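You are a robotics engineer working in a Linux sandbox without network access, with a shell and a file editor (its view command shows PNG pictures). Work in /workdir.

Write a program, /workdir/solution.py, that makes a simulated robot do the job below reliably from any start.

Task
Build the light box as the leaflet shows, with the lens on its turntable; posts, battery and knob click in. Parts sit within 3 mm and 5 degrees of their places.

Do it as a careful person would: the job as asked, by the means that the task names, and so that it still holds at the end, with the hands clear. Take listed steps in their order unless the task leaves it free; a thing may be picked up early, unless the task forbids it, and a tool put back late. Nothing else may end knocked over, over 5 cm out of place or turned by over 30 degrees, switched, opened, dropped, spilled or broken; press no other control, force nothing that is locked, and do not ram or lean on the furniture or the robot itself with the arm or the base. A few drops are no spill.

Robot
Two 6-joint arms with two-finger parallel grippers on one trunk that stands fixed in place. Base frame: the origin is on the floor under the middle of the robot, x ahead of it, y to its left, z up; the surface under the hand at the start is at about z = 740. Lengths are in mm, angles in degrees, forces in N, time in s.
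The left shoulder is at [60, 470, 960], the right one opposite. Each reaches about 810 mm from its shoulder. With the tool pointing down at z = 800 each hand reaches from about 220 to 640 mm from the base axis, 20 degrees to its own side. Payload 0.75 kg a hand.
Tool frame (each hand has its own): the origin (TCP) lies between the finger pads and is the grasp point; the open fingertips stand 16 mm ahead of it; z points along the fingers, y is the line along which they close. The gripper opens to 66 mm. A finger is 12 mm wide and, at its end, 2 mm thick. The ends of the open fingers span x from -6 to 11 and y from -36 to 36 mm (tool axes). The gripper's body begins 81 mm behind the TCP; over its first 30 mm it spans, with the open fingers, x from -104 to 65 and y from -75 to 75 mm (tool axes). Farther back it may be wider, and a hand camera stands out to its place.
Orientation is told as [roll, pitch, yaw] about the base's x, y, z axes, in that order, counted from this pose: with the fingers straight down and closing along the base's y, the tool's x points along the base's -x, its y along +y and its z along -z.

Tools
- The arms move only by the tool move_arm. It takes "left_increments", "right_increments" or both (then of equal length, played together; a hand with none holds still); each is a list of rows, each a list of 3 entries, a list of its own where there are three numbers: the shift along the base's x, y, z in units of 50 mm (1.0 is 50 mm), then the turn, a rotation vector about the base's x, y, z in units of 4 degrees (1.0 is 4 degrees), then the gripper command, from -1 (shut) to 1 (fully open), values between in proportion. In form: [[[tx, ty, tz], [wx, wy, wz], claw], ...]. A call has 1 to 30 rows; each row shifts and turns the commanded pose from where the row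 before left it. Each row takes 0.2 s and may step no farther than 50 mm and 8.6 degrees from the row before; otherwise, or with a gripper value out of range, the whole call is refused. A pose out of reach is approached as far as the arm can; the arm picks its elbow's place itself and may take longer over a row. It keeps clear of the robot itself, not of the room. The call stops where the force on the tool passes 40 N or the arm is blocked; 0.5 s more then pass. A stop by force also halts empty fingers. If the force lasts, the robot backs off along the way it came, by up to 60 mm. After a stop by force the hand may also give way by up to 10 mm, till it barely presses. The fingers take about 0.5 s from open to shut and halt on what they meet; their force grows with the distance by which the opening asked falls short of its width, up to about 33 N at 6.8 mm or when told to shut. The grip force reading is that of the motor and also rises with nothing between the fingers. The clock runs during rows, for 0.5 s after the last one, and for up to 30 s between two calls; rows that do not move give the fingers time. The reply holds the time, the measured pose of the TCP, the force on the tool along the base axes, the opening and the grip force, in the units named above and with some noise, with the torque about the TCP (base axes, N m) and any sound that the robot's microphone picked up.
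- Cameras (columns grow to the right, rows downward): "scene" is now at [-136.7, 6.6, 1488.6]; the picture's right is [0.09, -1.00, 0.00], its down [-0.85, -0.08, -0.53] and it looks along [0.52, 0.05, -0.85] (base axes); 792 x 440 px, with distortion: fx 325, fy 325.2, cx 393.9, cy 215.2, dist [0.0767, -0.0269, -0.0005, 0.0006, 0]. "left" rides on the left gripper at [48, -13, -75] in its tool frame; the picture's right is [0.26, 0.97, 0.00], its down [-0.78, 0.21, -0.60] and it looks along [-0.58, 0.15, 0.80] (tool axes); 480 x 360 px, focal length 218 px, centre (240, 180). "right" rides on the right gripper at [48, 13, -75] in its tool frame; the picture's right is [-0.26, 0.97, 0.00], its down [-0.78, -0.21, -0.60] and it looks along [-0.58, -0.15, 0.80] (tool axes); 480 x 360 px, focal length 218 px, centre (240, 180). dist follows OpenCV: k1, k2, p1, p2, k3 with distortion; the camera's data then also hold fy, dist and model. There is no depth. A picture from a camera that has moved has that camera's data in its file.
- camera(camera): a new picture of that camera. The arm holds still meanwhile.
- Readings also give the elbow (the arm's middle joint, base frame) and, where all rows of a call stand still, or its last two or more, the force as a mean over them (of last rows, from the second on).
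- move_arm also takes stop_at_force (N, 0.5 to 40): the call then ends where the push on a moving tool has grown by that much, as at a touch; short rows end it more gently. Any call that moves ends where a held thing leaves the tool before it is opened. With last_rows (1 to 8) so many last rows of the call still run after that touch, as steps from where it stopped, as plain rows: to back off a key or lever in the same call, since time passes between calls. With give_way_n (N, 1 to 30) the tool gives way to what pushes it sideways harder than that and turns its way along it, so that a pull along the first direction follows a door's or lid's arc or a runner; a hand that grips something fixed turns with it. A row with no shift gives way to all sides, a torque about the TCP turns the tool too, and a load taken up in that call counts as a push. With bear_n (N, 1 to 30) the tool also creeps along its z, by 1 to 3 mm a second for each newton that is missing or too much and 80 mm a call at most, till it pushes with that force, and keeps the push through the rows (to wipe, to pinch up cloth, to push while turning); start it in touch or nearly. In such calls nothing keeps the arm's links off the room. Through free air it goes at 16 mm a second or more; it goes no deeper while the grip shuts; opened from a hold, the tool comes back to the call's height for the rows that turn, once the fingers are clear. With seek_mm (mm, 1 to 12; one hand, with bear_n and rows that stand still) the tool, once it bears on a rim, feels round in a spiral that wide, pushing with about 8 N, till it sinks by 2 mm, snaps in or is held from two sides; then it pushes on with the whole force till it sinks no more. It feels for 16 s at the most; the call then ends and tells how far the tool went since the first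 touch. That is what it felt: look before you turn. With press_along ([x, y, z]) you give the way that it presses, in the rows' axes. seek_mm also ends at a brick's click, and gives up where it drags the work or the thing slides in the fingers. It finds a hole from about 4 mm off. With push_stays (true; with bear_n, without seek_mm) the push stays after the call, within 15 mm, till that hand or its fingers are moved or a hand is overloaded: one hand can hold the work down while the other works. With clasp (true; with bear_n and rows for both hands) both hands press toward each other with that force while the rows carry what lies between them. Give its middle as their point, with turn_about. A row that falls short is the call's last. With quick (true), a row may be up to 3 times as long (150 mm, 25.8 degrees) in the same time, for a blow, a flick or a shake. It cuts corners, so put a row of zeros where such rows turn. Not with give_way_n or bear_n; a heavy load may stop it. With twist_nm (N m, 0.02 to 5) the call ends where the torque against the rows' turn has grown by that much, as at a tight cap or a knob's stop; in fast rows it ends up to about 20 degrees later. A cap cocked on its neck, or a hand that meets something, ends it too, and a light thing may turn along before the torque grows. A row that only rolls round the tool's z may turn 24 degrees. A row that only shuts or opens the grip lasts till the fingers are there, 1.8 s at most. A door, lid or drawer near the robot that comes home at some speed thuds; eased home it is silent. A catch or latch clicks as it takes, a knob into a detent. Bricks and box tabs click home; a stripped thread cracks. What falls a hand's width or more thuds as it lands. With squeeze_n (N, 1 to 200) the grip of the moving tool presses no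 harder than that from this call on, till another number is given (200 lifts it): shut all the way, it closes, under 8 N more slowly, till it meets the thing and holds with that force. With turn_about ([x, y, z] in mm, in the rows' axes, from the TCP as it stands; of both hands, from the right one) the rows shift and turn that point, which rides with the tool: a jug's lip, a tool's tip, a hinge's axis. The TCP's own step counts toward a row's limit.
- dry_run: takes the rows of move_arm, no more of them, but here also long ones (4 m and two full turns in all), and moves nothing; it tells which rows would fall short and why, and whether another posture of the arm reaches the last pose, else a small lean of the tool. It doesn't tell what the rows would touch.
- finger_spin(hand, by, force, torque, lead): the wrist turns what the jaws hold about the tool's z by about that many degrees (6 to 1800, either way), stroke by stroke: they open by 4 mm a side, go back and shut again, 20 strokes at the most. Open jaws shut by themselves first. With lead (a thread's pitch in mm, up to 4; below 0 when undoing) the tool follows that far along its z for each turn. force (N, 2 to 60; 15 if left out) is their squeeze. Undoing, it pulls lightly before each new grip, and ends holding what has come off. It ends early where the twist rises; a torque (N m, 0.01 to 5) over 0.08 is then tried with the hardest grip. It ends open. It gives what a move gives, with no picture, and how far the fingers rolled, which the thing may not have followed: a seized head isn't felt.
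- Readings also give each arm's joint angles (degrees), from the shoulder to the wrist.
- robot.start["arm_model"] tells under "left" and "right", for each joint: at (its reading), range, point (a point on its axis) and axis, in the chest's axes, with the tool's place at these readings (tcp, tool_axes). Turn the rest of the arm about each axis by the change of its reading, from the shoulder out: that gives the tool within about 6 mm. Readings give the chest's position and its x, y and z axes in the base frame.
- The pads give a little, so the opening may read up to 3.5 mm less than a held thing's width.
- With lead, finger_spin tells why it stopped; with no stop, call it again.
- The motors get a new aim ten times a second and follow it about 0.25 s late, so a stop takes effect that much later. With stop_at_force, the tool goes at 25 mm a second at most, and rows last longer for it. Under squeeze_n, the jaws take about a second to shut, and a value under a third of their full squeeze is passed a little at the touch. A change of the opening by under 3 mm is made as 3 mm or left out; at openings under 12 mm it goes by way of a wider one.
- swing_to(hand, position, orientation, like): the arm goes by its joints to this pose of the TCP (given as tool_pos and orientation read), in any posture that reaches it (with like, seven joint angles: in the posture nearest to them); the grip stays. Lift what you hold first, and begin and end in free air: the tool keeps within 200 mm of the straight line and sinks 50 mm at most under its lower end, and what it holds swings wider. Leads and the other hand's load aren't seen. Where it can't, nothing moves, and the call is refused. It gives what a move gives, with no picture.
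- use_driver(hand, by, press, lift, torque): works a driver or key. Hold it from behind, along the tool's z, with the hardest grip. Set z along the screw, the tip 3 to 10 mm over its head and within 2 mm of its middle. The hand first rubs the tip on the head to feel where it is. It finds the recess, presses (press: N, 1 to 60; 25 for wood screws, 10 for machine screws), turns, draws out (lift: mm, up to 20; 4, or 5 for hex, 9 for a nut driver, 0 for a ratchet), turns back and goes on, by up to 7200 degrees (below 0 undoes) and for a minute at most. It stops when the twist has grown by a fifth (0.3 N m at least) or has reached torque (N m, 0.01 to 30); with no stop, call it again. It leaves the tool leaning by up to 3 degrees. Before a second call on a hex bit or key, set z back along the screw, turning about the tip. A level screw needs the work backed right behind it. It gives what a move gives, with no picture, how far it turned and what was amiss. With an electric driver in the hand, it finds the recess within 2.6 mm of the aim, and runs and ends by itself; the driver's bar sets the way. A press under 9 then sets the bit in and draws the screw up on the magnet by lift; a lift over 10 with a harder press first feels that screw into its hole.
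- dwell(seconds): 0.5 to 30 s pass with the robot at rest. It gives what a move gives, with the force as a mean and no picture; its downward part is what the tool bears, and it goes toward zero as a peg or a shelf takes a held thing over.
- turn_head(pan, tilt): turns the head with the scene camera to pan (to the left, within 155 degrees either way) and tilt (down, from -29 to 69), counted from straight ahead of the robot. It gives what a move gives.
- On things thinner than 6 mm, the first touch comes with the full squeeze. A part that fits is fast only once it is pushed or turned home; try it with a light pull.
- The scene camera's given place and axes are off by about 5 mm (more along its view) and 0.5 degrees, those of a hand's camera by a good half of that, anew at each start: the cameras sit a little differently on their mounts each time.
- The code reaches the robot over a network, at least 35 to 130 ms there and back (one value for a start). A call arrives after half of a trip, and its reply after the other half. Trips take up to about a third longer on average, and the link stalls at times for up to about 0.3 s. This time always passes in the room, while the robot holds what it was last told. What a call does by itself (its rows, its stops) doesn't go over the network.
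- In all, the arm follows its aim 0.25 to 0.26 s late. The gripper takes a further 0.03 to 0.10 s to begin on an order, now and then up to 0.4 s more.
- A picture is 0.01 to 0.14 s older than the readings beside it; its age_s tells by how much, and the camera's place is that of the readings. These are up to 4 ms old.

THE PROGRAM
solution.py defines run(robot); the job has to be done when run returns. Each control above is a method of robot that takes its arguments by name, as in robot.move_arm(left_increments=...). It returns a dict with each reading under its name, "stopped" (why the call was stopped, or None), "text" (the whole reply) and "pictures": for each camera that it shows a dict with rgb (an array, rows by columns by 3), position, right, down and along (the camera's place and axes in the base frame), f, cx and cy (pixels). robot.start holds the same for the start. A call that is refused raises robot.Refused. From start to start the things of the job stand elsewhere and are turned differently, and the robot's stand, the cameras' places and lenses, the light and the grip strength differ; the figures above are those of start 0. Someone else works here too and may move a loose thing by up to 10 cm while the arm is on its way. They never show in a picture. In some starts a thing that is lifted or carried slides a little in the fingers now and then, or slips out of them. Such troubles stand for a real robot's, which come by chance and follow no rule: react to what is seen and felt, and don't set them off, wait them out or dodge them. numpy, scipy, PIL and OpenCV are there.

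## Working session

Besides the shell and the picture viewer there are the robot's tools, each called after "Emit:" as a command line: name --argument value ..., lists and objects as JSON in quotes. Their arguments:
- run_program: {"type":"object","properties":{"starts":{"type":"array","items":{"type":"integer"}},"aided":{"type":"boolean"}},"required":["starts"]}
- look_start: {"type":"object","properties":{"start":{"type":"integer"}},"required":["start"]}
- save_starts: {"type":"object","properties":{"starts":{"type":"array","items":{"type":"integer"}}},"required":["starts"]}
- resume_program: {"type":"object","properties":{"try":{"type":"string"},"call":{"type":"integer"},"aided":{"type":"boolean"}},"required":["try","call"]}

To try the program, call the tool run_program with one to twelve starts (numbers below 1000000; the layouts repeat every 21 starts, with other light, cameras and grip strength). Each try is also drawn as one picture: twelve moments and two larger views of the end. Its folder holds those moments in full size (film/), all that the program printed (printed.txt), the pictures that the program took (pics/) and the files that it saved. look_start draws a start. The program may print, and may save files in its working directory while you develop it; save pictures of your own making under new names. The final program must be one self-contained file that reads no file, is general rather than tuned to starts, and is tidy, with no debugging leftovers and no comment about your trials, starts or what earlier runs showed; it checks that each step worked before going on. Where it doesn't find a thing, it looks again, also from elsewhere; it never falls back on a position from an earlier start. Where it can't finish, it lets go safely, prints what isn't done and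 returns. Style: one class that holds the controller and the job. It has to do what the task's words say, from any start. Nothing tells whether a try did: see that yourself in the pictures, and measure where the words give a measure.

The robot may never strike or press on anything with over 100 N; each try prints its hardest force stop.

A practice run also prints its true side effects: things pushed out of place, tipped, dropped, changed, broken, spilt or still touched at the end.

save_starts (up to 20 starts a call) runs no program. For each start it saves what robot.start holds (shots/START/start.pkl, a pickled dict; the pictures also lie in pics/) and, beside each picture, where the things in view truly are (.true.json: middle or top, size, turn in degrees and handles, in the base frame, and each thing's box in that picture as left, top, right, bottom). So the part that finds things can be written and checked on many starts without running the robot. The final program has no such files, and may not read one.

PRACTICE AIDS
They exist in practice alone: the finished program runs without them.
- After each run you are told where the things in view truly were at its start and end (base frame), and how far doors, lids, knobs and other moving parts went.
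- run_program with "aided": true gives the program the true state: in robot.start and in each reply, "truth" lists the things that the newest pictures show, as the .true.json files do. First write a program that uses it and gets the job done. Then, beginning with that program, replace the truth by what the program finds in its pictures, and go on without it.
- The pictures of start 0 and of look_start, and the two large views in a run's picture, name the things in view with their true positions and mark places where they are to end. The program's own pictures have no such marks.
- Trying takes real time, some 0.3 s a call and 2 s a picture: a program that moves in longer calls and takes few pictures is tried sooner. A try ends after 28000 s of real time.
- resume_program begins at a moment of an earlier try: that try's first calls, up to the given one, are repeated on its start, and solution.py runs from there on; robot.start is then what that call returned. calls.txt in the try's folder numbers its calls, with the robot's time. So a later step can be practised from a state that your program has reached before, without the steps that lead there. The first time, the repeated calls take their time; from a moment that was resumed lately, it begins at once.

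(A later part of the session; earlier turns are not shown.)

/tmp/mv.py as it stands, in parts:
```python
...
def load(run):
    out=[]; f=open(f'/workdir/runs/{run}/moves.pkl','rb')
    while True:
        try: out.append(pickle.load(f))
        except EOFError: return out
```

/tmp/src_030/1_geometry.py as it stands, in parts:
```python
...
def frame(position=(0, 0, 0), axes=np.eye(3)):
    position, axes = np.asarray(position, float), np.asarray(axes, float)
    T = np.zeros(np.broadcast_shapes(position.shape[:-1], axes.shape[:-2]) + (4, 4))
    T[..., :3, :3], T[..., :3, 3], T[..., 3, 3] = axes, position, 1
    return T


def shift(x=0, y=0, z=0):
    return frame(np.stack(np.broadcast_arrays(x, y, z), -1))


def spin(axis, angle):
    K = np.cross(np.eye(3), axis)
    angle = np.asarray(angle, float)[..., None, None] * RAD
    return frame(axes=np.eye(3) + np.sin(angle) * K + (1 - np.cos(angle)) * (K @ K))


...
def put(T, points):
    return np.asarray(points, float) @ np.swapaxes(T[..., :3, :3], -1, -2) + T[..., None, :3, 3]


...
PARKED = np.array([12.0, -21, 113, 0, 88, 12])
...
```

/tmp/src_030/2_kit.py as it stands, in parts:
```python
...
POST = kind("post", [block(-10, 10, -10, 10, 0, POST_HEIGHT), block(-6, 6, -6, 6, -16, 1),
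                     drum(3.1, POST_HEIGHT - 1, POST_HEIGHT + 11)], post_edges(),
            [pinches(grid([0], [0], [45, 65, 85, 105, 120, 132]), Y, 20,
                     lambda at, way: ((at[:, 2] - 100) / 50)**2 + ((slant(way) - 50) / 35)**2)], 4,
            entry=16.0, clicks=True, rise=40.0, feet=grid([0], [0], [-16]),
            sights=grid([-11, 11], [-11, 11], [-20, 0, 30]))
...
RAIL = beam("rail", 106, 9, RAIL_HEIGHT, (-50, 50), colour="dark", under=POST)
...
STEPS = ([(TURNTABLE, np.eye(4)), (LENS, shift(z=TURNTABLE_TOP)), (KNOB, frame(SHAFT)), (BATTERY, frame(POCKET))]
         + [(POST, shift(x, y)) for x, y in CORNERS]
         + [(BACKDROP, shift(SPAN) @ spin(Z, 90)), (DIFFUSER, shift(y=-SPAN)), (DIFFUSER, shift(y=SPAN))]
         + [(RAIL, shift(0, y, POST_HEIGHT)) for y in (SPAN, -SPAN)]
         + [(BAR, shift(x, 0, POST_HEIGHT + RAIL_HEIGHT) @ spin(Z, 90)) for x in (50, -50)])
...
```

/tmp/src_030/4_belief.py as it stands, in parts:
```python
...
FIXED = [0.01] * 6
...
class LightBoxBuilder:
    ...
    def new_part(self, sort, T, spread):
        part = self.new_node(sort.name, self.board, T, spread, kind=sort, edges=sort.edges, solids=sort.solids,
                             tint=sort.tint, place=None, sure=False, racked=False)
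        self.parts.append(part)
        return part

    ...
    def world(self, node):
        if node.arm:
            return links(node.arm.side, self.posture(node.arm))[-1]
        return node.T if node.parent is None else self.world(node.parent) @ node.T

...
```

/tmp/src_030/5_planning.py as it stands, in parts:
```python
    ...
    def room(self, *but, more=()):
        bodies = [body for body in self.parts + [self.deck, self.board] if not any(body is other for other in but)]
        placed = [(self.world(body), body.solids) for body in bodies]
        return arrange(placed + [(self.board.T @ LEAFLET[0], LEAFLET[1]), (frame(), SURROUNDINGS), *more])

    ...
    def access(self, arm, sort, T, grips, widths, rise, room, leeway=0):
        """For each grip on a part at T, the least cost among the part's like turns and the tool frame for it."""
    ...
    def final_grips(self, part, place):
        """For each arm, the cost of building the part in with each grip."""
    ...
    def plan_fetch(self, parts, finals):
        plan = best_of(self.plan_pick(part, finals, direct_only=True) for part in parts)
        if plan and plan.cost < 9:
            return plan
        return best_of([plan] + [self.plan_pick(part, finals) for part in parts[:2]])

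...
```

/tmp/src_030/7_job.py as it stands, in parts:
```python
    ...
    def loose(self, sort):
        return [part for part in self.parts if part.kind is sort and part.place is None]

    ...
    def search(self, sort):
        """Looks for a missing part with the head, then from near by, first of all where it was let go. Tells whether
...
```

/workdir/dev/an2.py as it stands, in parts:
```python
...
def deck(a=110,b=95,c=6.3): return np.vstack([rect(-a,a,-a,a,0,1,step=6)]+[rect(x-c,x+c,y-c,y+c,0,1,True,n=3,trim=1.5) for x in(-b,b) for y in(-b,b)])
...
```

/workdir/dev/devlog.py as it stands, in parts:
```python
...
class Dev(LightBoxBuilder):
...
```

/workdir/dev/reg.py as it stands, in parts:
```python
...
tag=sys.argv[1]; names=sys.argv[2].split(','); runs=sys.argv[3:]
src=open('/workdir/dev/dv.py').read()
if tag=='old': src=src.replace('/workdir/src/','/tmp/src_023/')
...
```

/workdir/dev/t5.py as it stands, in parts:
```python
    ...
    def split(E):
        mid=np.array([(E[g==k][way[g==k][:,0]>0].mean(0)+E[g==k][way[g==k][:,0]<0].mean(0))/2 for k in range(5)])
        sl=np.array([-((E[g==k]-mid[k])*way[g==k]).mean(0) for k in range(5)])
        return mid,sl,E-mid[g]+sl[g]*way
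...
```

```bash
cd /workdir; for d in runs/02[6789]_*; do o=$(grep -h 'shove\|> return_deck\|!!.*block' $d/out.txt | sed -E 's/ +/ /g; s/shove \[[^]]*\]//; s/deck \[([^ ]*) ([^ ]*) [^ ]* [^ ]* [^ ]* ([^ ]*)\]/D \1 \2 \3/; s/stopped in row/row/' | cut -d' ' -f4- | cut -c1-70 | awk '/return_deck/{r=1} r' | tr '\n' '|'); [ -n "$o" ] && echo "$(basename $d): $o"; done
```

```text
026_start12: > return_deck|
026_start8: > return_deck|
027_start148: > return_deck|
027_start149: > return_deck| gone [6.1 -10.8 0.6] F [-14 4 2] D -54.4 -0.8 0.0| gone [4.6 -8.1 -1.4] F [-17 4 2] D -54.2 -1.6 -0.0| gone [3.3 -7.5 -1.8] F [-17 6 4] D -54.2 -1.5 -0.0| gone [5.2 10.5 -3.7] F [-20 -3 3] D -54.5 -1.5 -0.1| gone [6.3 -7.4 -0.8] F [-19 6 2] D -54.1 -1.6 0.0| gone [47.8 16.2 -0.7] F [-8 7 3] D -63.3 -0.3 0.3|
027_start151: > return_deck|
027_start153: > return_deck|
027_start154: > return_deck| gone [4.9 -10.2 -1.2] F [-15 2 1] D -65.7 -0.3 5.4| gone [7.2 -9.8 -0.4] F [-15 2 3] D -65.6 -0.3 5.4| gone [6.3 -5.5 -1.4] F [-16 3 3] D -65.5 -0.4 5.4| gone [7.5 -10.6 1.1] F [-16 1 3] D -65.5 -0.2 5.3| gone [17.8 -3.0 1.5] F [-10 3 1] D -65.5 -0.0 5.3| gone [38.7 14.8 -0.8] F [-13 6 2] D -59.6 0.5 2.3|
027_start156: > return_deck| gone [5.4 -3.8 -2.3] F [-15 5 3] D -61.9 1.1 2.3| gone [3.8 -5.3 -1.8] F [-17 5 3] D -62.2 0.8 2.4| gone [6.2 -2.2 -2.9] F [-18 6 3] D -62.0 0.6 2.3| gone [4.6 -3.8 -4.2] F [-17 5 3] D -61.7 0.3 2.2| gone [6.0 -6.7 -1.9] F [-19 8 4] D -61.7 0.5 2.2| gone [37.6 9.7 -2.6] F [-10 6 3] D -61.2 0.4 2.1|
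027_start160: > return_deck| gone [6.5 -6.1 -0.1] F [-14 1 2] D -49.1 8.7 7.8| gone [4.9 -6.5 -1.8] F [-15 2 2] D -48.6 8.0 7.8| gone [5.2 -6.2 -0.3] F [-16 3 2] D -48.4 7.8 7.8| gone [5.1 -6.4 -0.6] F [-17 2 3] D -48.2 7.8 7.8| gone [7.2 -7.8 2.2] F [-17 2 2] D -48.0 8.0 7.7| gone [5.6 -6.2 -0.1] F [-18 1 2] D -47.3 8.5 7.3| gone [35.8 11.5 -0.8] F [-10 3 2] D -47.0 8.5 7.4|
027_start161: > return_deck| gone [7.1 -8.2 -1.2] F [-16 2 3] D -62.5 0.9 5.5| gone [7.5 -10.2 1.2] F [-17 -0 3] D -63.1 0.6 5.4| gone [7.6 -8.2 -0.3] F [-17 2 2] D -62.8 0.7 5.3| gone [7.9 -6.4 -1.5] F [-17 2 2] D -62.9 0.9 5.2| gone [9.8 -9.2 1.5] F [-18 2 2] D -62.3 0.9 5.1| gone [45.3 17.1 2.3] F [-9 5 3] D -61.4 1.3 4.8|
027_start163: > return_deck| gone [6.1 -8.8 -0.4] F [-15 2 2] D -61.3 1.5 5.9| gone [8.2 -9.6 0.1] F [-16 2 3] D -61.7 1.4 5.8| gone [8.6 -5.5 -0.9] F [-16 2 3] D -61.6 1.4 5.7| gone [7.9 -6.5 -0.5] F [-17 3 2] D -61.2 1.5 5.5| gone [8.2 -6.9 -0.2] F [-18 2 2] D -60.6 1.4 5.4| gone [9.3 -7.0 0.2] F [-18 2 3] D -60.8 1.3 5.3| gone [47.1 20.5 1.7] F [-10 4 3] D -60.1 1.6 5.1|
027_start165: > return_deck|
027_start166: > return_deck| gone [5.6 -8.0 -0.5] F [-15 4 2] D -61.9 -3.5 2.9| gone [7.3 -10.7 -0.3] F [-16 4 3] D -62.0 -3.8 2.8| gone [4.7 -7.7 -1.7] F [-15 4 3] D -61.7 -3.9 2.8| gone [7.3 -8.8 -0.7] F [-17 4 2] D -61.5 -3.8 2.7| gone [7.6 -9.1 -1.0] F [-19 3 3] D -61.1 -3.8 2.7| gone [47.2 20.9 -1.5] F [-10 4 2] D -60.7 -3.6 2.5|
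027_start177: > return_deck| gone [3.9 -8.0 -1.9] F [-15 3 2] D -61.2 2.0 3.4| gone [4.4 -8.0 -0.5] F [-16 3 2] D -61.3 1.9 3.3| gone [4.2 -5.4 -2.9] F [-18 7 4] D -61.4 1.8 3.2| gone [6.1 -5.5 -2.6] F [-19 7 2] D -61.0 1.8 3.2| gone [4.7 -3.5 -3.0] F [-20 7 3] D -60.6 1.5 3.2| gone [6.7 -5.2 -2.0] F [-21 6 2] D -60.4 1.7 3.2| gone [4.1 -4.5 -2.5] F [-22 7 4] D -60.2 1.5 3.1| gone [56.6 25.2 -1.6] F [-10 8 4] D -59.9 1.7 3.1|> return_deck|
029_start163: > return_deck| gone [6.3 12.2 -2.8] F [-20 -5 3] D -61.4 1.5 5.9| gone [23.2 1.0 0.4] F [-11 -4 3] D -61.2 1.3 6.1| gone [24.9 1.7 0.3] F [-14 -7 3] D -48.7 3.6 10.0|
```

```bash
cd /workdir; python3 - <<'E'
import glob,re
# unclicked releases of posts in the logged runs
for f in sorted(glob.glob('runs/02[5-7]_*/out.txt')):
    L=open(f).read().split('\n'); step=None; clicked=False
    for i,l in enumerate(L):
        m=re.search(r'===== (\d+) (\w+)',l)
        if m: step=m.group(2)
        if step=='post' and 'MEASURED post' in l and 'clicked False' in l:
            fits=[re.sub(r' +',' ',x)[:90] for x in L[max(0,i-16):i] if ('fit' in x and ' post' in x) or 'bear' in x]
            print(f.split('/')[1],re.sub(r' +',' ',l)[:70]); print('    '+'\n    '.join(fits[-5:]))
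E
grep -c '> insert' runs/02[5-7]_*/out.txt | wc -l
```

```text
28
```

```bash
cd /workdir/runs/031_start218/pics; python3 - <<'E'
import cv2,numpy as np,json
t=[]
for n in ('291_left','293_left','305_left'):
    im=cv2.imread(n+'.png')[::-1,::-1]; c=im[40:260,195:385]; c=cv2.resize(c,None,fx=2.2,fy=2.2,interpolation=cv2.INTER_CUBIC); cv2.putText(c,n,(4,16),0,0.6,(255,0,0),1); t.append(c)
    print(n,json.load(open(n+'.json'))['position'])
cv2.imwrite('/tmp/p218.png',np.hstack(t))
E
cd /workdir; grep -n "def post_edges" -A16 src/2_kit.py; sed -n 257,262p src/4_belief.py; grep -n "def search_edges" -A34 src/3_pictures.py; grep -n "def fit_edges" -A34 src/3_pictures.py; python3 - <<'E'
import glob,re,collections
C=collections.Counter()
for f in sorted(glob.glob('runs/02[4-7]_*/out.txt')):
    step=None; last=None; heard=False
    for l in open(f):
        m=re.search(r'===== (\d+) (\w+)',l)
        if m: step=m.group(2)
        if step!='post': continue
        if '!!' in l and re.search('snap|click',l): heard=True
        elif heard:
            m=re.search(r'bear (\d+)',l); C[m.group(1) if m else 'other']+=1; heard=False
print(C)
E
```

```text
291_left [269.3, -147.6, 878.8]
293_left [269.3, -147.7, 878.7]
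305_left [269.1, -147.9, 877.1]
64:def post_edges():
65-    side = [line((10, 10, 0), (10, 10, POST_HEIGHT), X, Y), line((6, 6, -14), (6, 6, 0), X, Y, SHADED, 3)]
66-    for way in (-1, 1):
67-        side += [line((10, 2.6 * way, 0), (10, 2.6 * way, POST_HEIGHT), X, -way * Y, BRIGHTER, 10),
68-                 line((10, 2.6 * way, 0), (10, 10 * way, 0), -Z, X),
69-                 line((10, 2.6 * way, POST_HEIGHT), (10, 10 * way, POST_HEIGHT), Z, X)]
70-    return [moved(turn, np.vstack(side)) for turn in spin(Z, [0, 90, 180, 270])]
71-
72-
73-def battery_edges():
74-    """A foot with sharp edges and a chamfer, under a body with round ones."""
75-    edges = [rim(-27.8, 27.8, -12.9, 12.9, 3.5, -Z, CURVED, step=4), rim(-25.5, 25.5, -10.6, 10.6, 0.3, -Z, step=4)]
76-    edges[0][:, 6:9] = unit(1.5 * edges[0][:, 9:12] - Z)
77-    edges[1][:, 9:12] = unit(1.5 * edges[1][:, 9:12] - Z)
78-    for a, b in grid([-1, 1], [-1, 1]):
79-        corner, mirror = np.array([24.8 * a, 10 * b, 60.6]), np.array([a, b, 1])
80-        edges.append(line(mirror * [27.8, 12.9, 3], mirror * [27.8, 12.9, 15], a * X, b * Y, step=3))
        if match is bold and self.held(body):
            self.cov[body.at, body.at] += mishap / 9
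        return match.met

    def turn_battery(self, view, part):
        """Tells the battery's sides apart by its outline, its ends by label and seam, and its faces by the label."""
101:def search_edges(view, T, edges, tint, cov, random):
102-    """The step of the body, among those that cov allows, that lays its edges best on the picture."""
103-    edges = edges[::1 + len(edges) // 90]
104-    pixels, across, expected = marks(view, T, edges, tint)
105-    root = np.linalg.cholesky(cov)
106-    spread = np.sqrt(np.mean(norm(pixel_steps(view, T, edges[:, :3], across) @ root)**2))
107-    best, scale, axes = np.zeros((1, 6)), 1.3, unit(np.linalg.inv(root).T)
108-    while spread * scale > 1.2:
109-        blur = np.clip(spread * scale / 5, 1, 4)
110-        count = 2500 if spread * scale > 4 else 900
111-        moves = scale * random.normal(size=(count, 6))
112-        moves[:300] = axes[np.arange(300) % 6] * 1.5 * random.normal(size=(300, 1))
113-        tries = np.vstack([best, best[random.integers(len(best), size=count)] + moves])
114-        merit = agreement(view, T @ twist(tries @ root.T), edges, across, expected, blur) - 0.003 * dot(tries, tries)
115-        best, scale = tries[np.argsort(-merit)[:12]], scale / 2.5
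116-    return best[0] @ root.T
117-
118-
119-def fit_edges(view, T, edges, tint, cov, step):
120-    """Refines a step of the body. Gives it with its covariance and the share of edge rows that were met."""
121-    prior = np.linalg.inv(cov)
122-    for reach in (4, 3, 2, 2):
123-        now = T @ twist(step)
124-        pixels, across, expected = marks(view, now, edges, tint)
125-        offset, strength = nearest_steps(view, pixels, across, expected, reach)
126-        strength *= sample(view.free, pixels) > 0.99
127-        J, change = pixel_steps(view, now, edges[:, :3], across), np.zeros(6)
128-        for width in np.array([0.6, 0.4, 0.25, 0.25]) * reach:
129-            weight = np.minimum(strength / 10, 1) / (1 + ((offset - J @ change) / width)**2)**2 / 0.7**2
130-            information = prior + J.T @ (J * weight[:, None])
131-            change = np.linalg.solve(information, J.T @ (weight * offset) - prior @ step)
132-        step = untwist(twist(step) @ twist(change))
133-    return step, np.linalg.inv(information), np.mean((strength > 3) & (np.abs(offset - J @ change) < 0.8))
134-
135-
119:def fit_edges(view, T, edges, tint, cov, step):
120-    """Refines a step of the body. Gives it with its covariance and the share of edge rows that were met."""
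121-    prior = np.linalg.inv(cov)
122-    for reach in (4, 3, 2, 2):
123-        now = T @ twist(step)
124-        pixels, across, expected = marks(view, now, edges, tint)
125-        offset, strength = nearest_steps(view, pixels, across, expected, reach)
126-        strength *= sample(view.free, pixels) > 0.99
127-        J, change = pixel_steps(view, now, edges[:, :3], across), np.zeros(6)
128-        for width in np.array([0.6, 0.4, 0.25, 0.25]) * reach:
129-            weight = np.minimum(strength / 10, 1) / (1 + ((offset - J @ change) / width)**2)**2 / 0.7**2
130-            information = prior + J.T @ (J * weight[:, None])
131-            change = np.linalg.solve(information, J.T @ (weight * offset) - prior @ step)
132-        step = untwist(twist(step) @ twist(change))
133-    return step, np.linalg.inv(information), np.mean((strength > 3) & (np.abs(offset - J @ change) < 0.8))
134-
135-
136-def likeness(view, colour):
137-    """From 0 to 1, how much each pixel has the colour of a part."""
138-    brightness = view.image.mean(2)
139-    bright = view.image[(brightness > np.median(brightness)) & (view.image.max(2) < 250)]
140-    logs = np.log((view.image + 12) / (np.median(bright, 0) + 12))
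141-    chroma = logs[..., :2] - logs[..., 1:]
142-
143-    def hue(name):
144-        aim = np.array(HUES[name])
145-        vivid = np.clip(3 * chroma @ aim / dot(aim, aim) - 0.6, 0, 1)
146-        return vivid * np.clip((unit(chroma) @ unit(aim) - 0.85) / 0.1, 0, 1)
147-
148-    dark = np.clip(-logs.max(2) / 0.7, 0, 1)
149-    if colour == "red ring":
150-        red = hue("red")
151-        filled = cv2.morphologyEx(np.maximum(dark, red), cv2.MORPH_CLOSE, np.ones((view.span // 10 * 2 + 1,) * 2))
152-        return (filled * np.minimum(2 * cv2.dilate(red, np.ones((view.span | 1,) * 2)), 1)).astype(np.float32)
153-    return (dark if colour == "dark" else hue(colour)).astype(np.float32)
Counter({'14': 79, '22': 46, '29': 29, '26': 1})
```

View /tmp/p218.png

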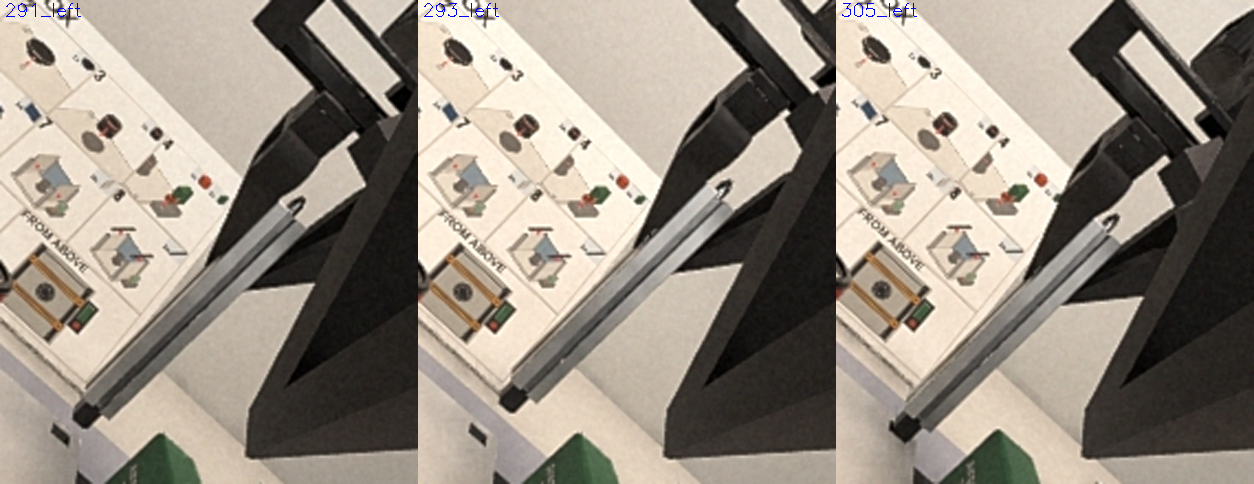

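```bash
cd /workdir; sed -n 38,62p src/2_kit.py; grep -h 'post has slipped\|post did not come\|post is not\|post does not' runs/02[4-7]_*/out.txt | sed -E 's/ +/ /g' | cut -d' ' -f4- | sort | uniq -c; python3 - <<'E'
import glob,re
H=[]
for f in sorted(glob.glob('runs/02[4-7]_*/out.txt')):
    L=open(f).read().split('\n'); step=None; ins=False; h=None
    for l in L:
        m=re.search(r'===== (\d+) (\w+)',l)
        if m: step=m.group(2); back=False
        if '> put_back' in l: back=True
        if step in('knob','battery') and back:
            m=re.search(r'(steer|bear).*feet\[(\S+) (\S+) (\S+)\]',l)
            if m: h=float(m.group(4))+16+5
            if ' gap ' in l and '->' in l and h is not None: H.append(round(h,1)); h=None; back=False
print('rack returns',sorted(H))
E
grep -l 'bear 26' runs/02[4-7]_*/out.txt | head -30 | while read f; do awk '/=====/{s=$5} s=="post" && /bear 26/{print FILENAME, NR}' $f; done
```

```text
def kind(name, solids, edges, grips, turns, **traits):
    """A sort of part. It fits in `turns` ways round its z and lies about in one of its `rests`. It goes into its place
    over the last `entry` mm if its `feet` are within `play`, bears a `shove` where it sticks, and is to end within
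    `precision`. Unless a `convincing` share of its edges is met it may have been moved, a doubt that lasts for
    `patience` setbacks. Its `sights` are watched from as near as `nearest`, at about a `slope`."""
    solids = np.array(solids, float)
    frames, widths, costs = (np.concatenate(column) for column in zip(*grips))
    balls = hand_balls(1)
    balls[:, 3] += np.where(balls[:, 4] == 0, 5, -0.5)
    points = put(frames, balls[:, :3] + (widths[:, None] / 2 * balls[:, 4])[..., None] * Y)
    keep = (distance(points, arrange([(frame(), solids)])) > balls[:, 3]).all(1)
    if turns > 1:
        keep &= frames[:, :3, 1].sum(1) > 0
    defaults = dict(colour=None, tint=traits.get("colour"), clicks=False, grooved=False, under=None, set_down=False,
                    rests=[frame()], rise=25.0, drops=[0], feet=np.zeros((1, 3)), play=2.0, shove=12, precision=2.9,
                    convincing=0, patience=1, sights=circle(solids[0, 3] + 2, 2)[:, :3], nearest=120, slope=45)
    return Record(name=name, solids=solids, edges=np.vstack(edges), balls=filling(solids),
                  grips=frames[keep], widths=widths[keep], costs=costs[keep], middle=solids[0, :3],
                  turns=spin(Z, np.arange(turns) * 360 / turns), **{**defaults, **traits})


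def slant(direction):
    return np.arccos(np.clip(-direction[:, 2], -1, 1)) / RAD

      6 ## TROUBLE the post does not go in
      2 ## TROUBLE the post has slipped out
      7 ## TROUBLE the post is not to be found
      6 does not go in.
     16 has slipped out.
      9 is not to be found.
rack returns [-0.7, 0.3, 0.5, 0.5, 0.6, 0.7, 0.9, 1.0, 1.0, 1.1, 1.1, 1.1, 1.2, 1.2, 1.2, 1.3, 1.4, 1.4, 1.4, 1.4, 1.5, 1.5, 1.5, 1.5, 1.5, 1.6, 1.6, 1.6, 1.6, 1.7, 1.7, 1.7, 1.7, 1.8, 1.8, 1.8, 1.9, 1.9, 1.9, 1.9, 2.0, 2.1, 2.1, 2.1, 2.1, 2.1, 2.2, 2.2, 2.3, 2.3, 2.4, 2.4, 2.6, 2.6, 2.7, 2.9, 3.6, 8.1]
runs/024_start118/out.txt 635
```

```bash
cd /workdir; sed -n 196,232p src/5_planning.py; grep -n "def detect_post" -B12 -A36 src/4_belief.py; grep -n "def pinches" -A10 src/2_kit.py
```

```text
    def plan_change(self, arm, part, grip, width, finals):
        """The best way from a grip to a final one."""
        plans = [self.plan_set_down(arm, part, grip, width, finals)] if part.kind.set_down else []
        if not any(plan and plan.cost < 25 for plan in plans):
            plans.append(self.plan_hand_over(arm, part, grip, width, finals))
        return best_of(plans)

    def plan_pick(self, part, finals, direct_only=False):
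        """The arm and grip with which to take up a resting part."""
        sort, room, T = part.kind, self.room(part), self.world(part)
        costs, tools = (np.concatenate(column) for column in zip(*[
            self.access(arm, sort, T, sort.grips, sort.widths, sort.rise, room, min(self.setbacks / 2, 2))
            for arm in self.arms]))

        def pick(k, cost, direct=False):
            return Record(cost=cost, part=part, arm=self.arms[k // len(sort.grips)], grip=inv(T) @ tools[k],
                          width=sort.widths[k % len(sort.grips)], direct=direct)

        costs += self.random.uniform(0, self.setbacks, len(costs))
        direct = costs + np.concatenate(finals)
        plans = [pick(direct.argmin(), direct.min(), True)] if np.isfinite(direct.min()) else []
        if direct.min() > 9 and not direct_only:
            costs = costs + np.tile(sort.costs, 2)
            for k in np.argsort(costs + self.random.uniform(0, 2, len(costs)))[:min(30, np.isfinite(costs).sum())]:
                plan = pick(k, costs[k] + 3)
                change = self.plan_change(plan.arm, part, plan.grip, plan.width, finals)
                if change:
                    plan.cost += change.cost
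                    plans.append(plan)
                if sum(plan.cost < 25 for plan in plans) > 3 or len(plans) > 7:
                    break
        return best_of(plans)

    def plan_fetch(self, parts, finals):
        plan = best_of(self.plan_pick(part, finals, direct_only=True) for part in parts)
        if plan and plan.cost < 9:
            return plan
333-                    best, most = frame(near[merit.argmax()]) @ spin(Z, yaw) @ rest, merit.max()
334-        return best, most
335-
336-    def fallen(self, spots, yaw):
337-        """The poses in which a post lies on the ground, or across its steps, with its middle over some spots."""
338-        along = np.arange(-75.0, 76, 10)
339-        heights = self.ground(spots[:, None] + along[:, None] * spin(Z, yaw)[:2, 0]) - 5 * (np.abs(along) > 70)
340-        slopes = (heights[:, None, 8:] - heights[:, :8, None]) / (along[8:] - along[:8, None])
341-        middles = (heights[:, None, 8:] - slopes * along[8:]).reshape(len(spots), -1)
342-        tilts = np.arctan(slopes.reshape(len(spots), -1)[np.arange(len(spots)), middles.argmax(1)]) / RAD
343-        return frame(np.c_[spots, middles.max(1) + 10]) @ spin(Z, yaw) @ spin(Y, 90 - tilts) @ frame(-POST.middle)
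344-
345:    def detect_post(self, view, spots):
346-        """The pose of a fallen post near some spots. Its edges are tried round dark patches, which may be its
347-        foot, and round where it was let go."""
348-        to_camera = inv(self.world(view.camera)) @ self.board.T
349-        spots = WORK_AREA[(norm(WORK_AREA - spots.mean(0)) < 220) & (WORK_AREA[:, 0] < 200)]
350-        shade = np.dstack([np.log(view.image.mean(2) + 20), self.unexplained(view)])
351-        feet = to_camera @ frame(np.c_[spots, self.ground(spots) + 10])
352-        inner, outer = (sample(shade, project(view, put(feet, circle(radius, 0)[::2, :3]))) for radius in (4, 15))
353-        darkness = (np.percentile(outer[..., 0], 25, axis=1) - inner[..., 0].max(1)) * (inner[..., 1].min(1) > 0.99)
354-        view.layers, carry = np.dstack([view.image, 0 * view.free]), adjoint(frame(POST.middle)) * TOPPLED
355-        places = self.released.get(POST.name, np.inf) + grid(*[[-16, 0, 16]] * 2)
356-        places = list(places[norm(places - spots.mean(0)) < 200])
357-        for _ in range(5):
358-            if darkness.max() > 0.12:
359-                places.append(spots[darkness.argmax()])
360-                darkness[norm(spots - places[-1]) < 20] = 0
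361-        best, most = None, 0.0
362-        for foot in places:
363-            choices = []
364-            for yaw in np.arange(0, 360, 2):
365-                offsets = put(spin(Z, yaw), grid(np.arange(69, 88, 3), np.arange(-8, 9, 2), [0]))
366-                poses = self.fallen(foot + offsets[:, :2], yaw)
367-                T = to_camera @ poses[len(poses) // 2]
368-                edges = POST.edges[facing(inv(T)[:3, 3], POST.edges)[0]]
369-                merit = agreement(view, to_camera @ poses, edges, *marks(view, T, edges, None)[1:], 1)
370-                choices.append(Record(cost=-merit.max(), T=poses[merit.argmax()]))
371-            T = best_of(choices).T
372-            match = self.match(view, POST, to_camera @ T, carry @ carry.T)
373-            if match.count > 60 and match.met - 0.35 > most:
374-                best, most = T @ twist(match.step), match.met - 0.35
375-        return best, most
31:def pinches(points, closing, width, cost):
32-    """Grips at points of a part, closing along one of its axes and coming from all round that axis."""
33-    along = X if closing is Z else -Z
34-    turns = frame(axes=np.c_[np.cross(closing, along), closing, along]) @ spin(Z, [0, 180])
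35-    frames = each(frame(points), each(turns, spin(Y, np.arange(0, 360, 7.5)))) @ frame(-PAD)
36-    return frames, np.full(len(frames), float(width)), cost(put(frames, [PAD])[:, 0], frames[:, :3, 2])
37-
38-
39-def kind(name, solids, edges, grips, turns, **traits):
40-    """A sort of part. It fits in `turns` ways round its z and lies about in one of its `rests`. It goes into its place
41-    over the last `entry` mm if its `feet` are within `play`, bears a `shove` where it sticks, and is to end within
```

```bash
cd /workdir; for f in $(grep -l 'post has slipped\|post is not to be' runs/02[4-7]_*/out.txt); do echo $f; grep -h '##\|Not done\|is built' $f | sed -E 's/ +/ /g' | cut -c1-90 | head -8; done; cd dev; cat > /tmp/t218.py <<'E'
exec(open('/workdir/dev/dv.py').read())
import time
st=pickle.load(open('/workdir/shots/8/start.pkl','rb'))
b=Dev(Record(start=st,n=0,truth=None)); b.deck.T=b.board.T=shift(440,-115,770)
for a in b.arms: a.read=a.aim=a.order=PARKED.copy()
b.parts=b.parts[1:]
for s,p in STEPS[:4]:
    x=b.new_part(s,p,FIXED); x.parent=b.deck; x.place=p
for y in (-205,-255): b.new_part(RAIL,shift(60,y,-22),FIXED)
T=shift(178,-95,-7)@spin(Y,99)@frame(-POST.middle)
f=b.new_part(POST,T,FIXED); print(put(b.world(f),[[0,0,-16],[0,0,150]]))
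for sb in (1,4):
    b.setbacks=sb
    for k in (4,5):
        fin=b.final_grips(f,STEPS[k][1]); t=time.time()
        p=b.plan_fetch([f],fin); print(sb,k,'fallen',p and (p.cost,p.arm.name,p.direct),time.time()-t)
    r=b.loose(POST)[0]; fin=b.final_grips(r,STEPS[4][1]); print('racked finals',[np.isfinite(x).sum() for x in fin])
    for a in b.arms:
        c=b.access(a,POST,b.world(f),POST.grips,POST.widths,POST.rise,b.room(f),2)[0]; print(a.name,np.isfinite(c).sum(),c.min())
E
OMP_NUM_THREADS=1 python3 /tmp/t218.py 2>&1 | tail -20; sed -n 100,200p ../src/5_planning.py | sed -n 1,100p
```

```text
runs/025_start128/out.txt
 217 428 ## TROUBLE the post has slipped out
 318 660 ## TROUBLE the post has slipped out
 518 1056 ## TROUBLE the post is not to be found
 545 1118 ## TROUBLE the post is not to be found
 572 1178 ## TROUBLE the post is not to be found
 599 1240 ## TROUBLE the post is not to be found
 626 1301 ## TROUBLE the post is not to be found
 652 1360 ## TROUBLE the post is not to be found
runs/026_start0/out.txt
 128 236 ## TROUBLE the left arm was stopped: stopped in row 8 (left hand): the held thing
 174 326 ## TROUBLE the left arm was stopped: stopped in row 17 (left hand): the held thin
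runs/026_start12/out.txt
 35 82 ## TROUBLE the right arm was stopped: stopped in row 10 (right hand): the held thin
 117 220 ## TROUBLE the right arm can't go straight there
 121 226 ## TROUBLE no free way for the left arm
 433 1037 ## TROUBLE the fingers did not close on the post
 471 1121 ## GAVE UP step
Not done: turntable, lens, knob, battery, post, backdrop, diffuser, diffuser, rail, rail, 
runs/026_start2/out.txt
 84 194 ## TROUBLE the left arm can't go straight there
 201 406 ## TROUBLE the left arm was stopped: stopped in row 4 (left hand): the held thing
runs/026_start8/out.txt
 210 430 ## TROUBLE the post does not go in
 341 704 ## TROUBLE the post does not go in
 474 989 ## TROUBLE the post does not go in
 606 1231 ## TROUBLE the post does not go in
 731 1457 ## TROUBLE the post does not go in
 858 1705 ## TROUBLE the post does not go in
 858 1705 ## GAVE UP step
Not done: turntable, lens, knob, battery, post, post, post, backdrop, diffuser, diffuser, 
[[ 533.06 -210.    776.45]
 [ 697.02 -210.    750.49]]
1 4 fallen None 0.10087347030639648
1 5 fallen (np.float64(9.331372229274615), 'right', False) 1.253502607345581
racked finals [np.int64(0), np.int64(123)]
left 0 inf
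right 28 0.5463722297538941
4 4 fallen None 0.1083676815032959
4 5 fallen (np.float64(10.357840874743884), 'right', False) 1.018463134765625
racked finals [np.int64(0), np.int64(123)]
left 0 inf
right 28 0.5463722297538941
        for T, gap in stops:
            q = self.solve(arm, T[alive])
            gaps[alive] = np.minimum(gaps[alive], leeway + self.clearance(arm, q, gap[alive], room))
            alive = np.flatnonzero(gaps > 0)
        return np.where(gaps > 0, 5 / (np.abs(gaps) + 1.5), np.inf)

    def access(self, arm, sort, T, grips, widths, rise, room, leeway=0):
        """For each grip on a part at T, the least cost among the part's like turns and the tool frame for it."""
        tools = each(T @ sort.turns, grips).reshape(len(sort.turns), len(grips), 4, 4)
        costs = self.reach_cost(arm, tools, rise, leeway)
        costs += norm(self.solve(arm, tools)[..., 3::2]) / 150
        open_ = np.isfinite(costs)
        widths = np.broadcast_to(widths, costs.shape)
        costs[open_] += self.crowding(arm, tools[open_], widths[open_], rise, room, leeway)
        return costs.min(0), tools[costs.argmin(0), np.arange(len(grips))]

    def final_grips(self, part, place):
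        """For each arm, the cost of building the part in with each grip."""
        sort, room = part.kind, self.room(part)

        def costs(arm, drop):
            T, rise = shift(z=drop) @ self.deck.T @ place, sort.entry + HOVER - drop
            return self.access(arm, sort, T, sort.grips, sort.widths, rise, room)[0] + drop / 6

        return [sort.costs + np.min([costs(arm, drop) for drop in sort.drops], 0) for arm in self.arms]

    def plan_set_down(self, arm, part, grip, width, finals):
        """Where to put a part down so that a hand can take it with a final grip, or else with any."""
        sort, room = part.kind, self.room(part)
        spots = put(inv(self.board.T) @ self.deck.T, grid([-72, -36, 0, 36, 72], [-72, -36, 0, 36, 72], [0]))[:, :2]
        spots = np.vstack([spots, grid([-115, -70], [-220, -270, -320])])
        lying = each(spin(Z, np.arange(0, 360, 15)), np.array([
            shift(z=-put(rest, skin(sort.solids))[:, 2].min()) @ shift(*-put(rest, [sort.middle])[0, :2]) @ rest
            for rest in sort.rests]))
        poses = self.board.T @ each(frame(np.c_[spots, self.ground(spots)]), lying)
        above = distance(put(shift(z=40) @ poses, sort.balls[:, :3]), room)
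        beside = distance(put(shift(z=14) @ poses, sort.balls[:, :3]), room)
        costs = self.reach_cost(arm, poses @ grip, 30)
        open_ = np.flatnonzero(np.isfinite(costs) & ((np.minimum(above, beside) - sort.balls[:, 3]).min(1) > 9))
        costs = costs[open_] + self.crowding(arm, poses[open_] @ grip, np.full(len(open_), width), 30, room, 3)
        count = min(3600 // len(sort.turns), np.isfinite(costs).sum())
        keep = np.argsort(costs + self.random.uniform(0, 1, len(costs)))[:count]
        poses, costs = poses[open_][keep], costs[keep]
        plans = [Record(cost=cost + 25, pose=pose, taker=None) for cost, pose in zip(costs[:1], poses)]
        from_above = (sort.rests[0] @ sort.grips)[:, 2, 2] < -0.25
        for taker, final in zip(self.arms, np.where(from_above, finals, np.inf)):
            good = np.argsort(final)[:min(24, np.isfinite(final).sum())]
            grips = each(sort.turns[::1 + len(sort.turns) // 13], sort.grips[good])
            if len(grips) and len(poses):
                which = np.resize(good, len(grips))
                tools = each(poses, grips)
                totals = (costs[:, None] + final[which]).ravel() + self.reach_cost(taker, tools, sort.rise)
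                widths = np.resize(sort.widths[which], len(tools))
                best, cost = cheapest(totals, lambda k: self.crowding(taker, tools[k], widths[k], sort.rise, room))
                if best is not None:
                    plans.append(Record(cost=cost, pose=poses[best // len(grips)], taker=None))
        return best_of(plans)

    def plan_hand_over(self, arm, part, grip, width, finals):
        """How to hold a part out so that the other hand can take it with a final grip."""
        sort, taker, room = part.kind, self.other(arm), self.room(part)
        final = finals[taker is self.arms[1]]
        good = np.argsort(final)[:min(60, np.isfinite(final).sum())]
        grips = each(sort.turns[::1 + len(sort.turns) // 13], sort.grips[good])
        which, radii = np.resize(good, len(grips)), arm.hand[:, 3]
        gaps = np.full(len(grips), 30.0)
        for leaving, coming in ((0, 0), (25, 0), (0, 25)):
            giving = self.hand_at(arm, grip @ shift(z=-leaving), opening(width))
            taking = self.hand_at(taker, grips @ shift(z=-coming), opening(sort.widths[which]))
            gaps = np.minimum(gaps, apart(taking, radii, giving, radii))
        grips, which, gaps = grips[gaps > 4], which[gaps > 4], gaps[gaps > 4]
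        if not len(grips):
            return None
        turns = pointing(*grid(np.arange(-120, 121, 20), np.arange(0, 106, 15), [-90, -45, 0, 45, 90, 180]).T)
        poses = turns @ inv(frame(axes=grip[:3, :3])) @ frame(-sort.middle)
        poses = each(frame(grid([330, 410], [-140, -70, 0, 70, 140], [1030, 1080])), poses)
        costs = self.reach_cost(arm, poses @ grip, 0) + 1.5 * (1 - poses[:, 2, 2]) + (poses[:, 2, 3] - 900) / 150
        keep = np.argsort(costs + self.random.uniform(0, 1.5, len(costs)))[:min(400, np.isfinite(costs).sum())]
        poses, tools = poses[keep], each(poses[keep], grips)
        totals = (costs[keep, None] + final[which] + 15 / gaps).ravel() + self.reach_cost(taker, tools, 0)
        load = Record(T=inv(grip), kind=sort)

        def crowded(k):
            giving, taking = self.solve(arm, poses[k // len(grips)] @ grip), self.solve(taker, tools[k] @ shift(z=-20))
            gap = np.minimum(self.clearance(arm, giving, WIDEST, room, load),
                             self.clearance(taker, taking, WIDEST, room))
            (a, a_radii), (b, b_radii) = self.balls(arm, giving, width), self.balls(taker, taking, width)
            return np.where((gap > 25) & (apart(a[:, -12:], a_radii[-12:], b, b_radii) > 20)
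                            & (apart(a, a_radii, b[:, -12:], b_radii[-12:]) > 20), 0, np.inf)

        best, cost = cheapest(totals, crowded)
        if best is None:
            return None
        return Record(cost=cost, pose=poses[best // len(grips)], taker=taker, grip=grips[best % len(grips)],
                      width=sort.widths[which[best % len(grips)]])

    def plan_change(self, arm, part, grip, width, finals):
        """The best way from a grip to a final one."""
        plans = [self.plan_set_down(arm, part, grip, width, finals)] if part.kind.set_down else []
        if not any(plan and plan.cost < 25 for plan in plans):
```

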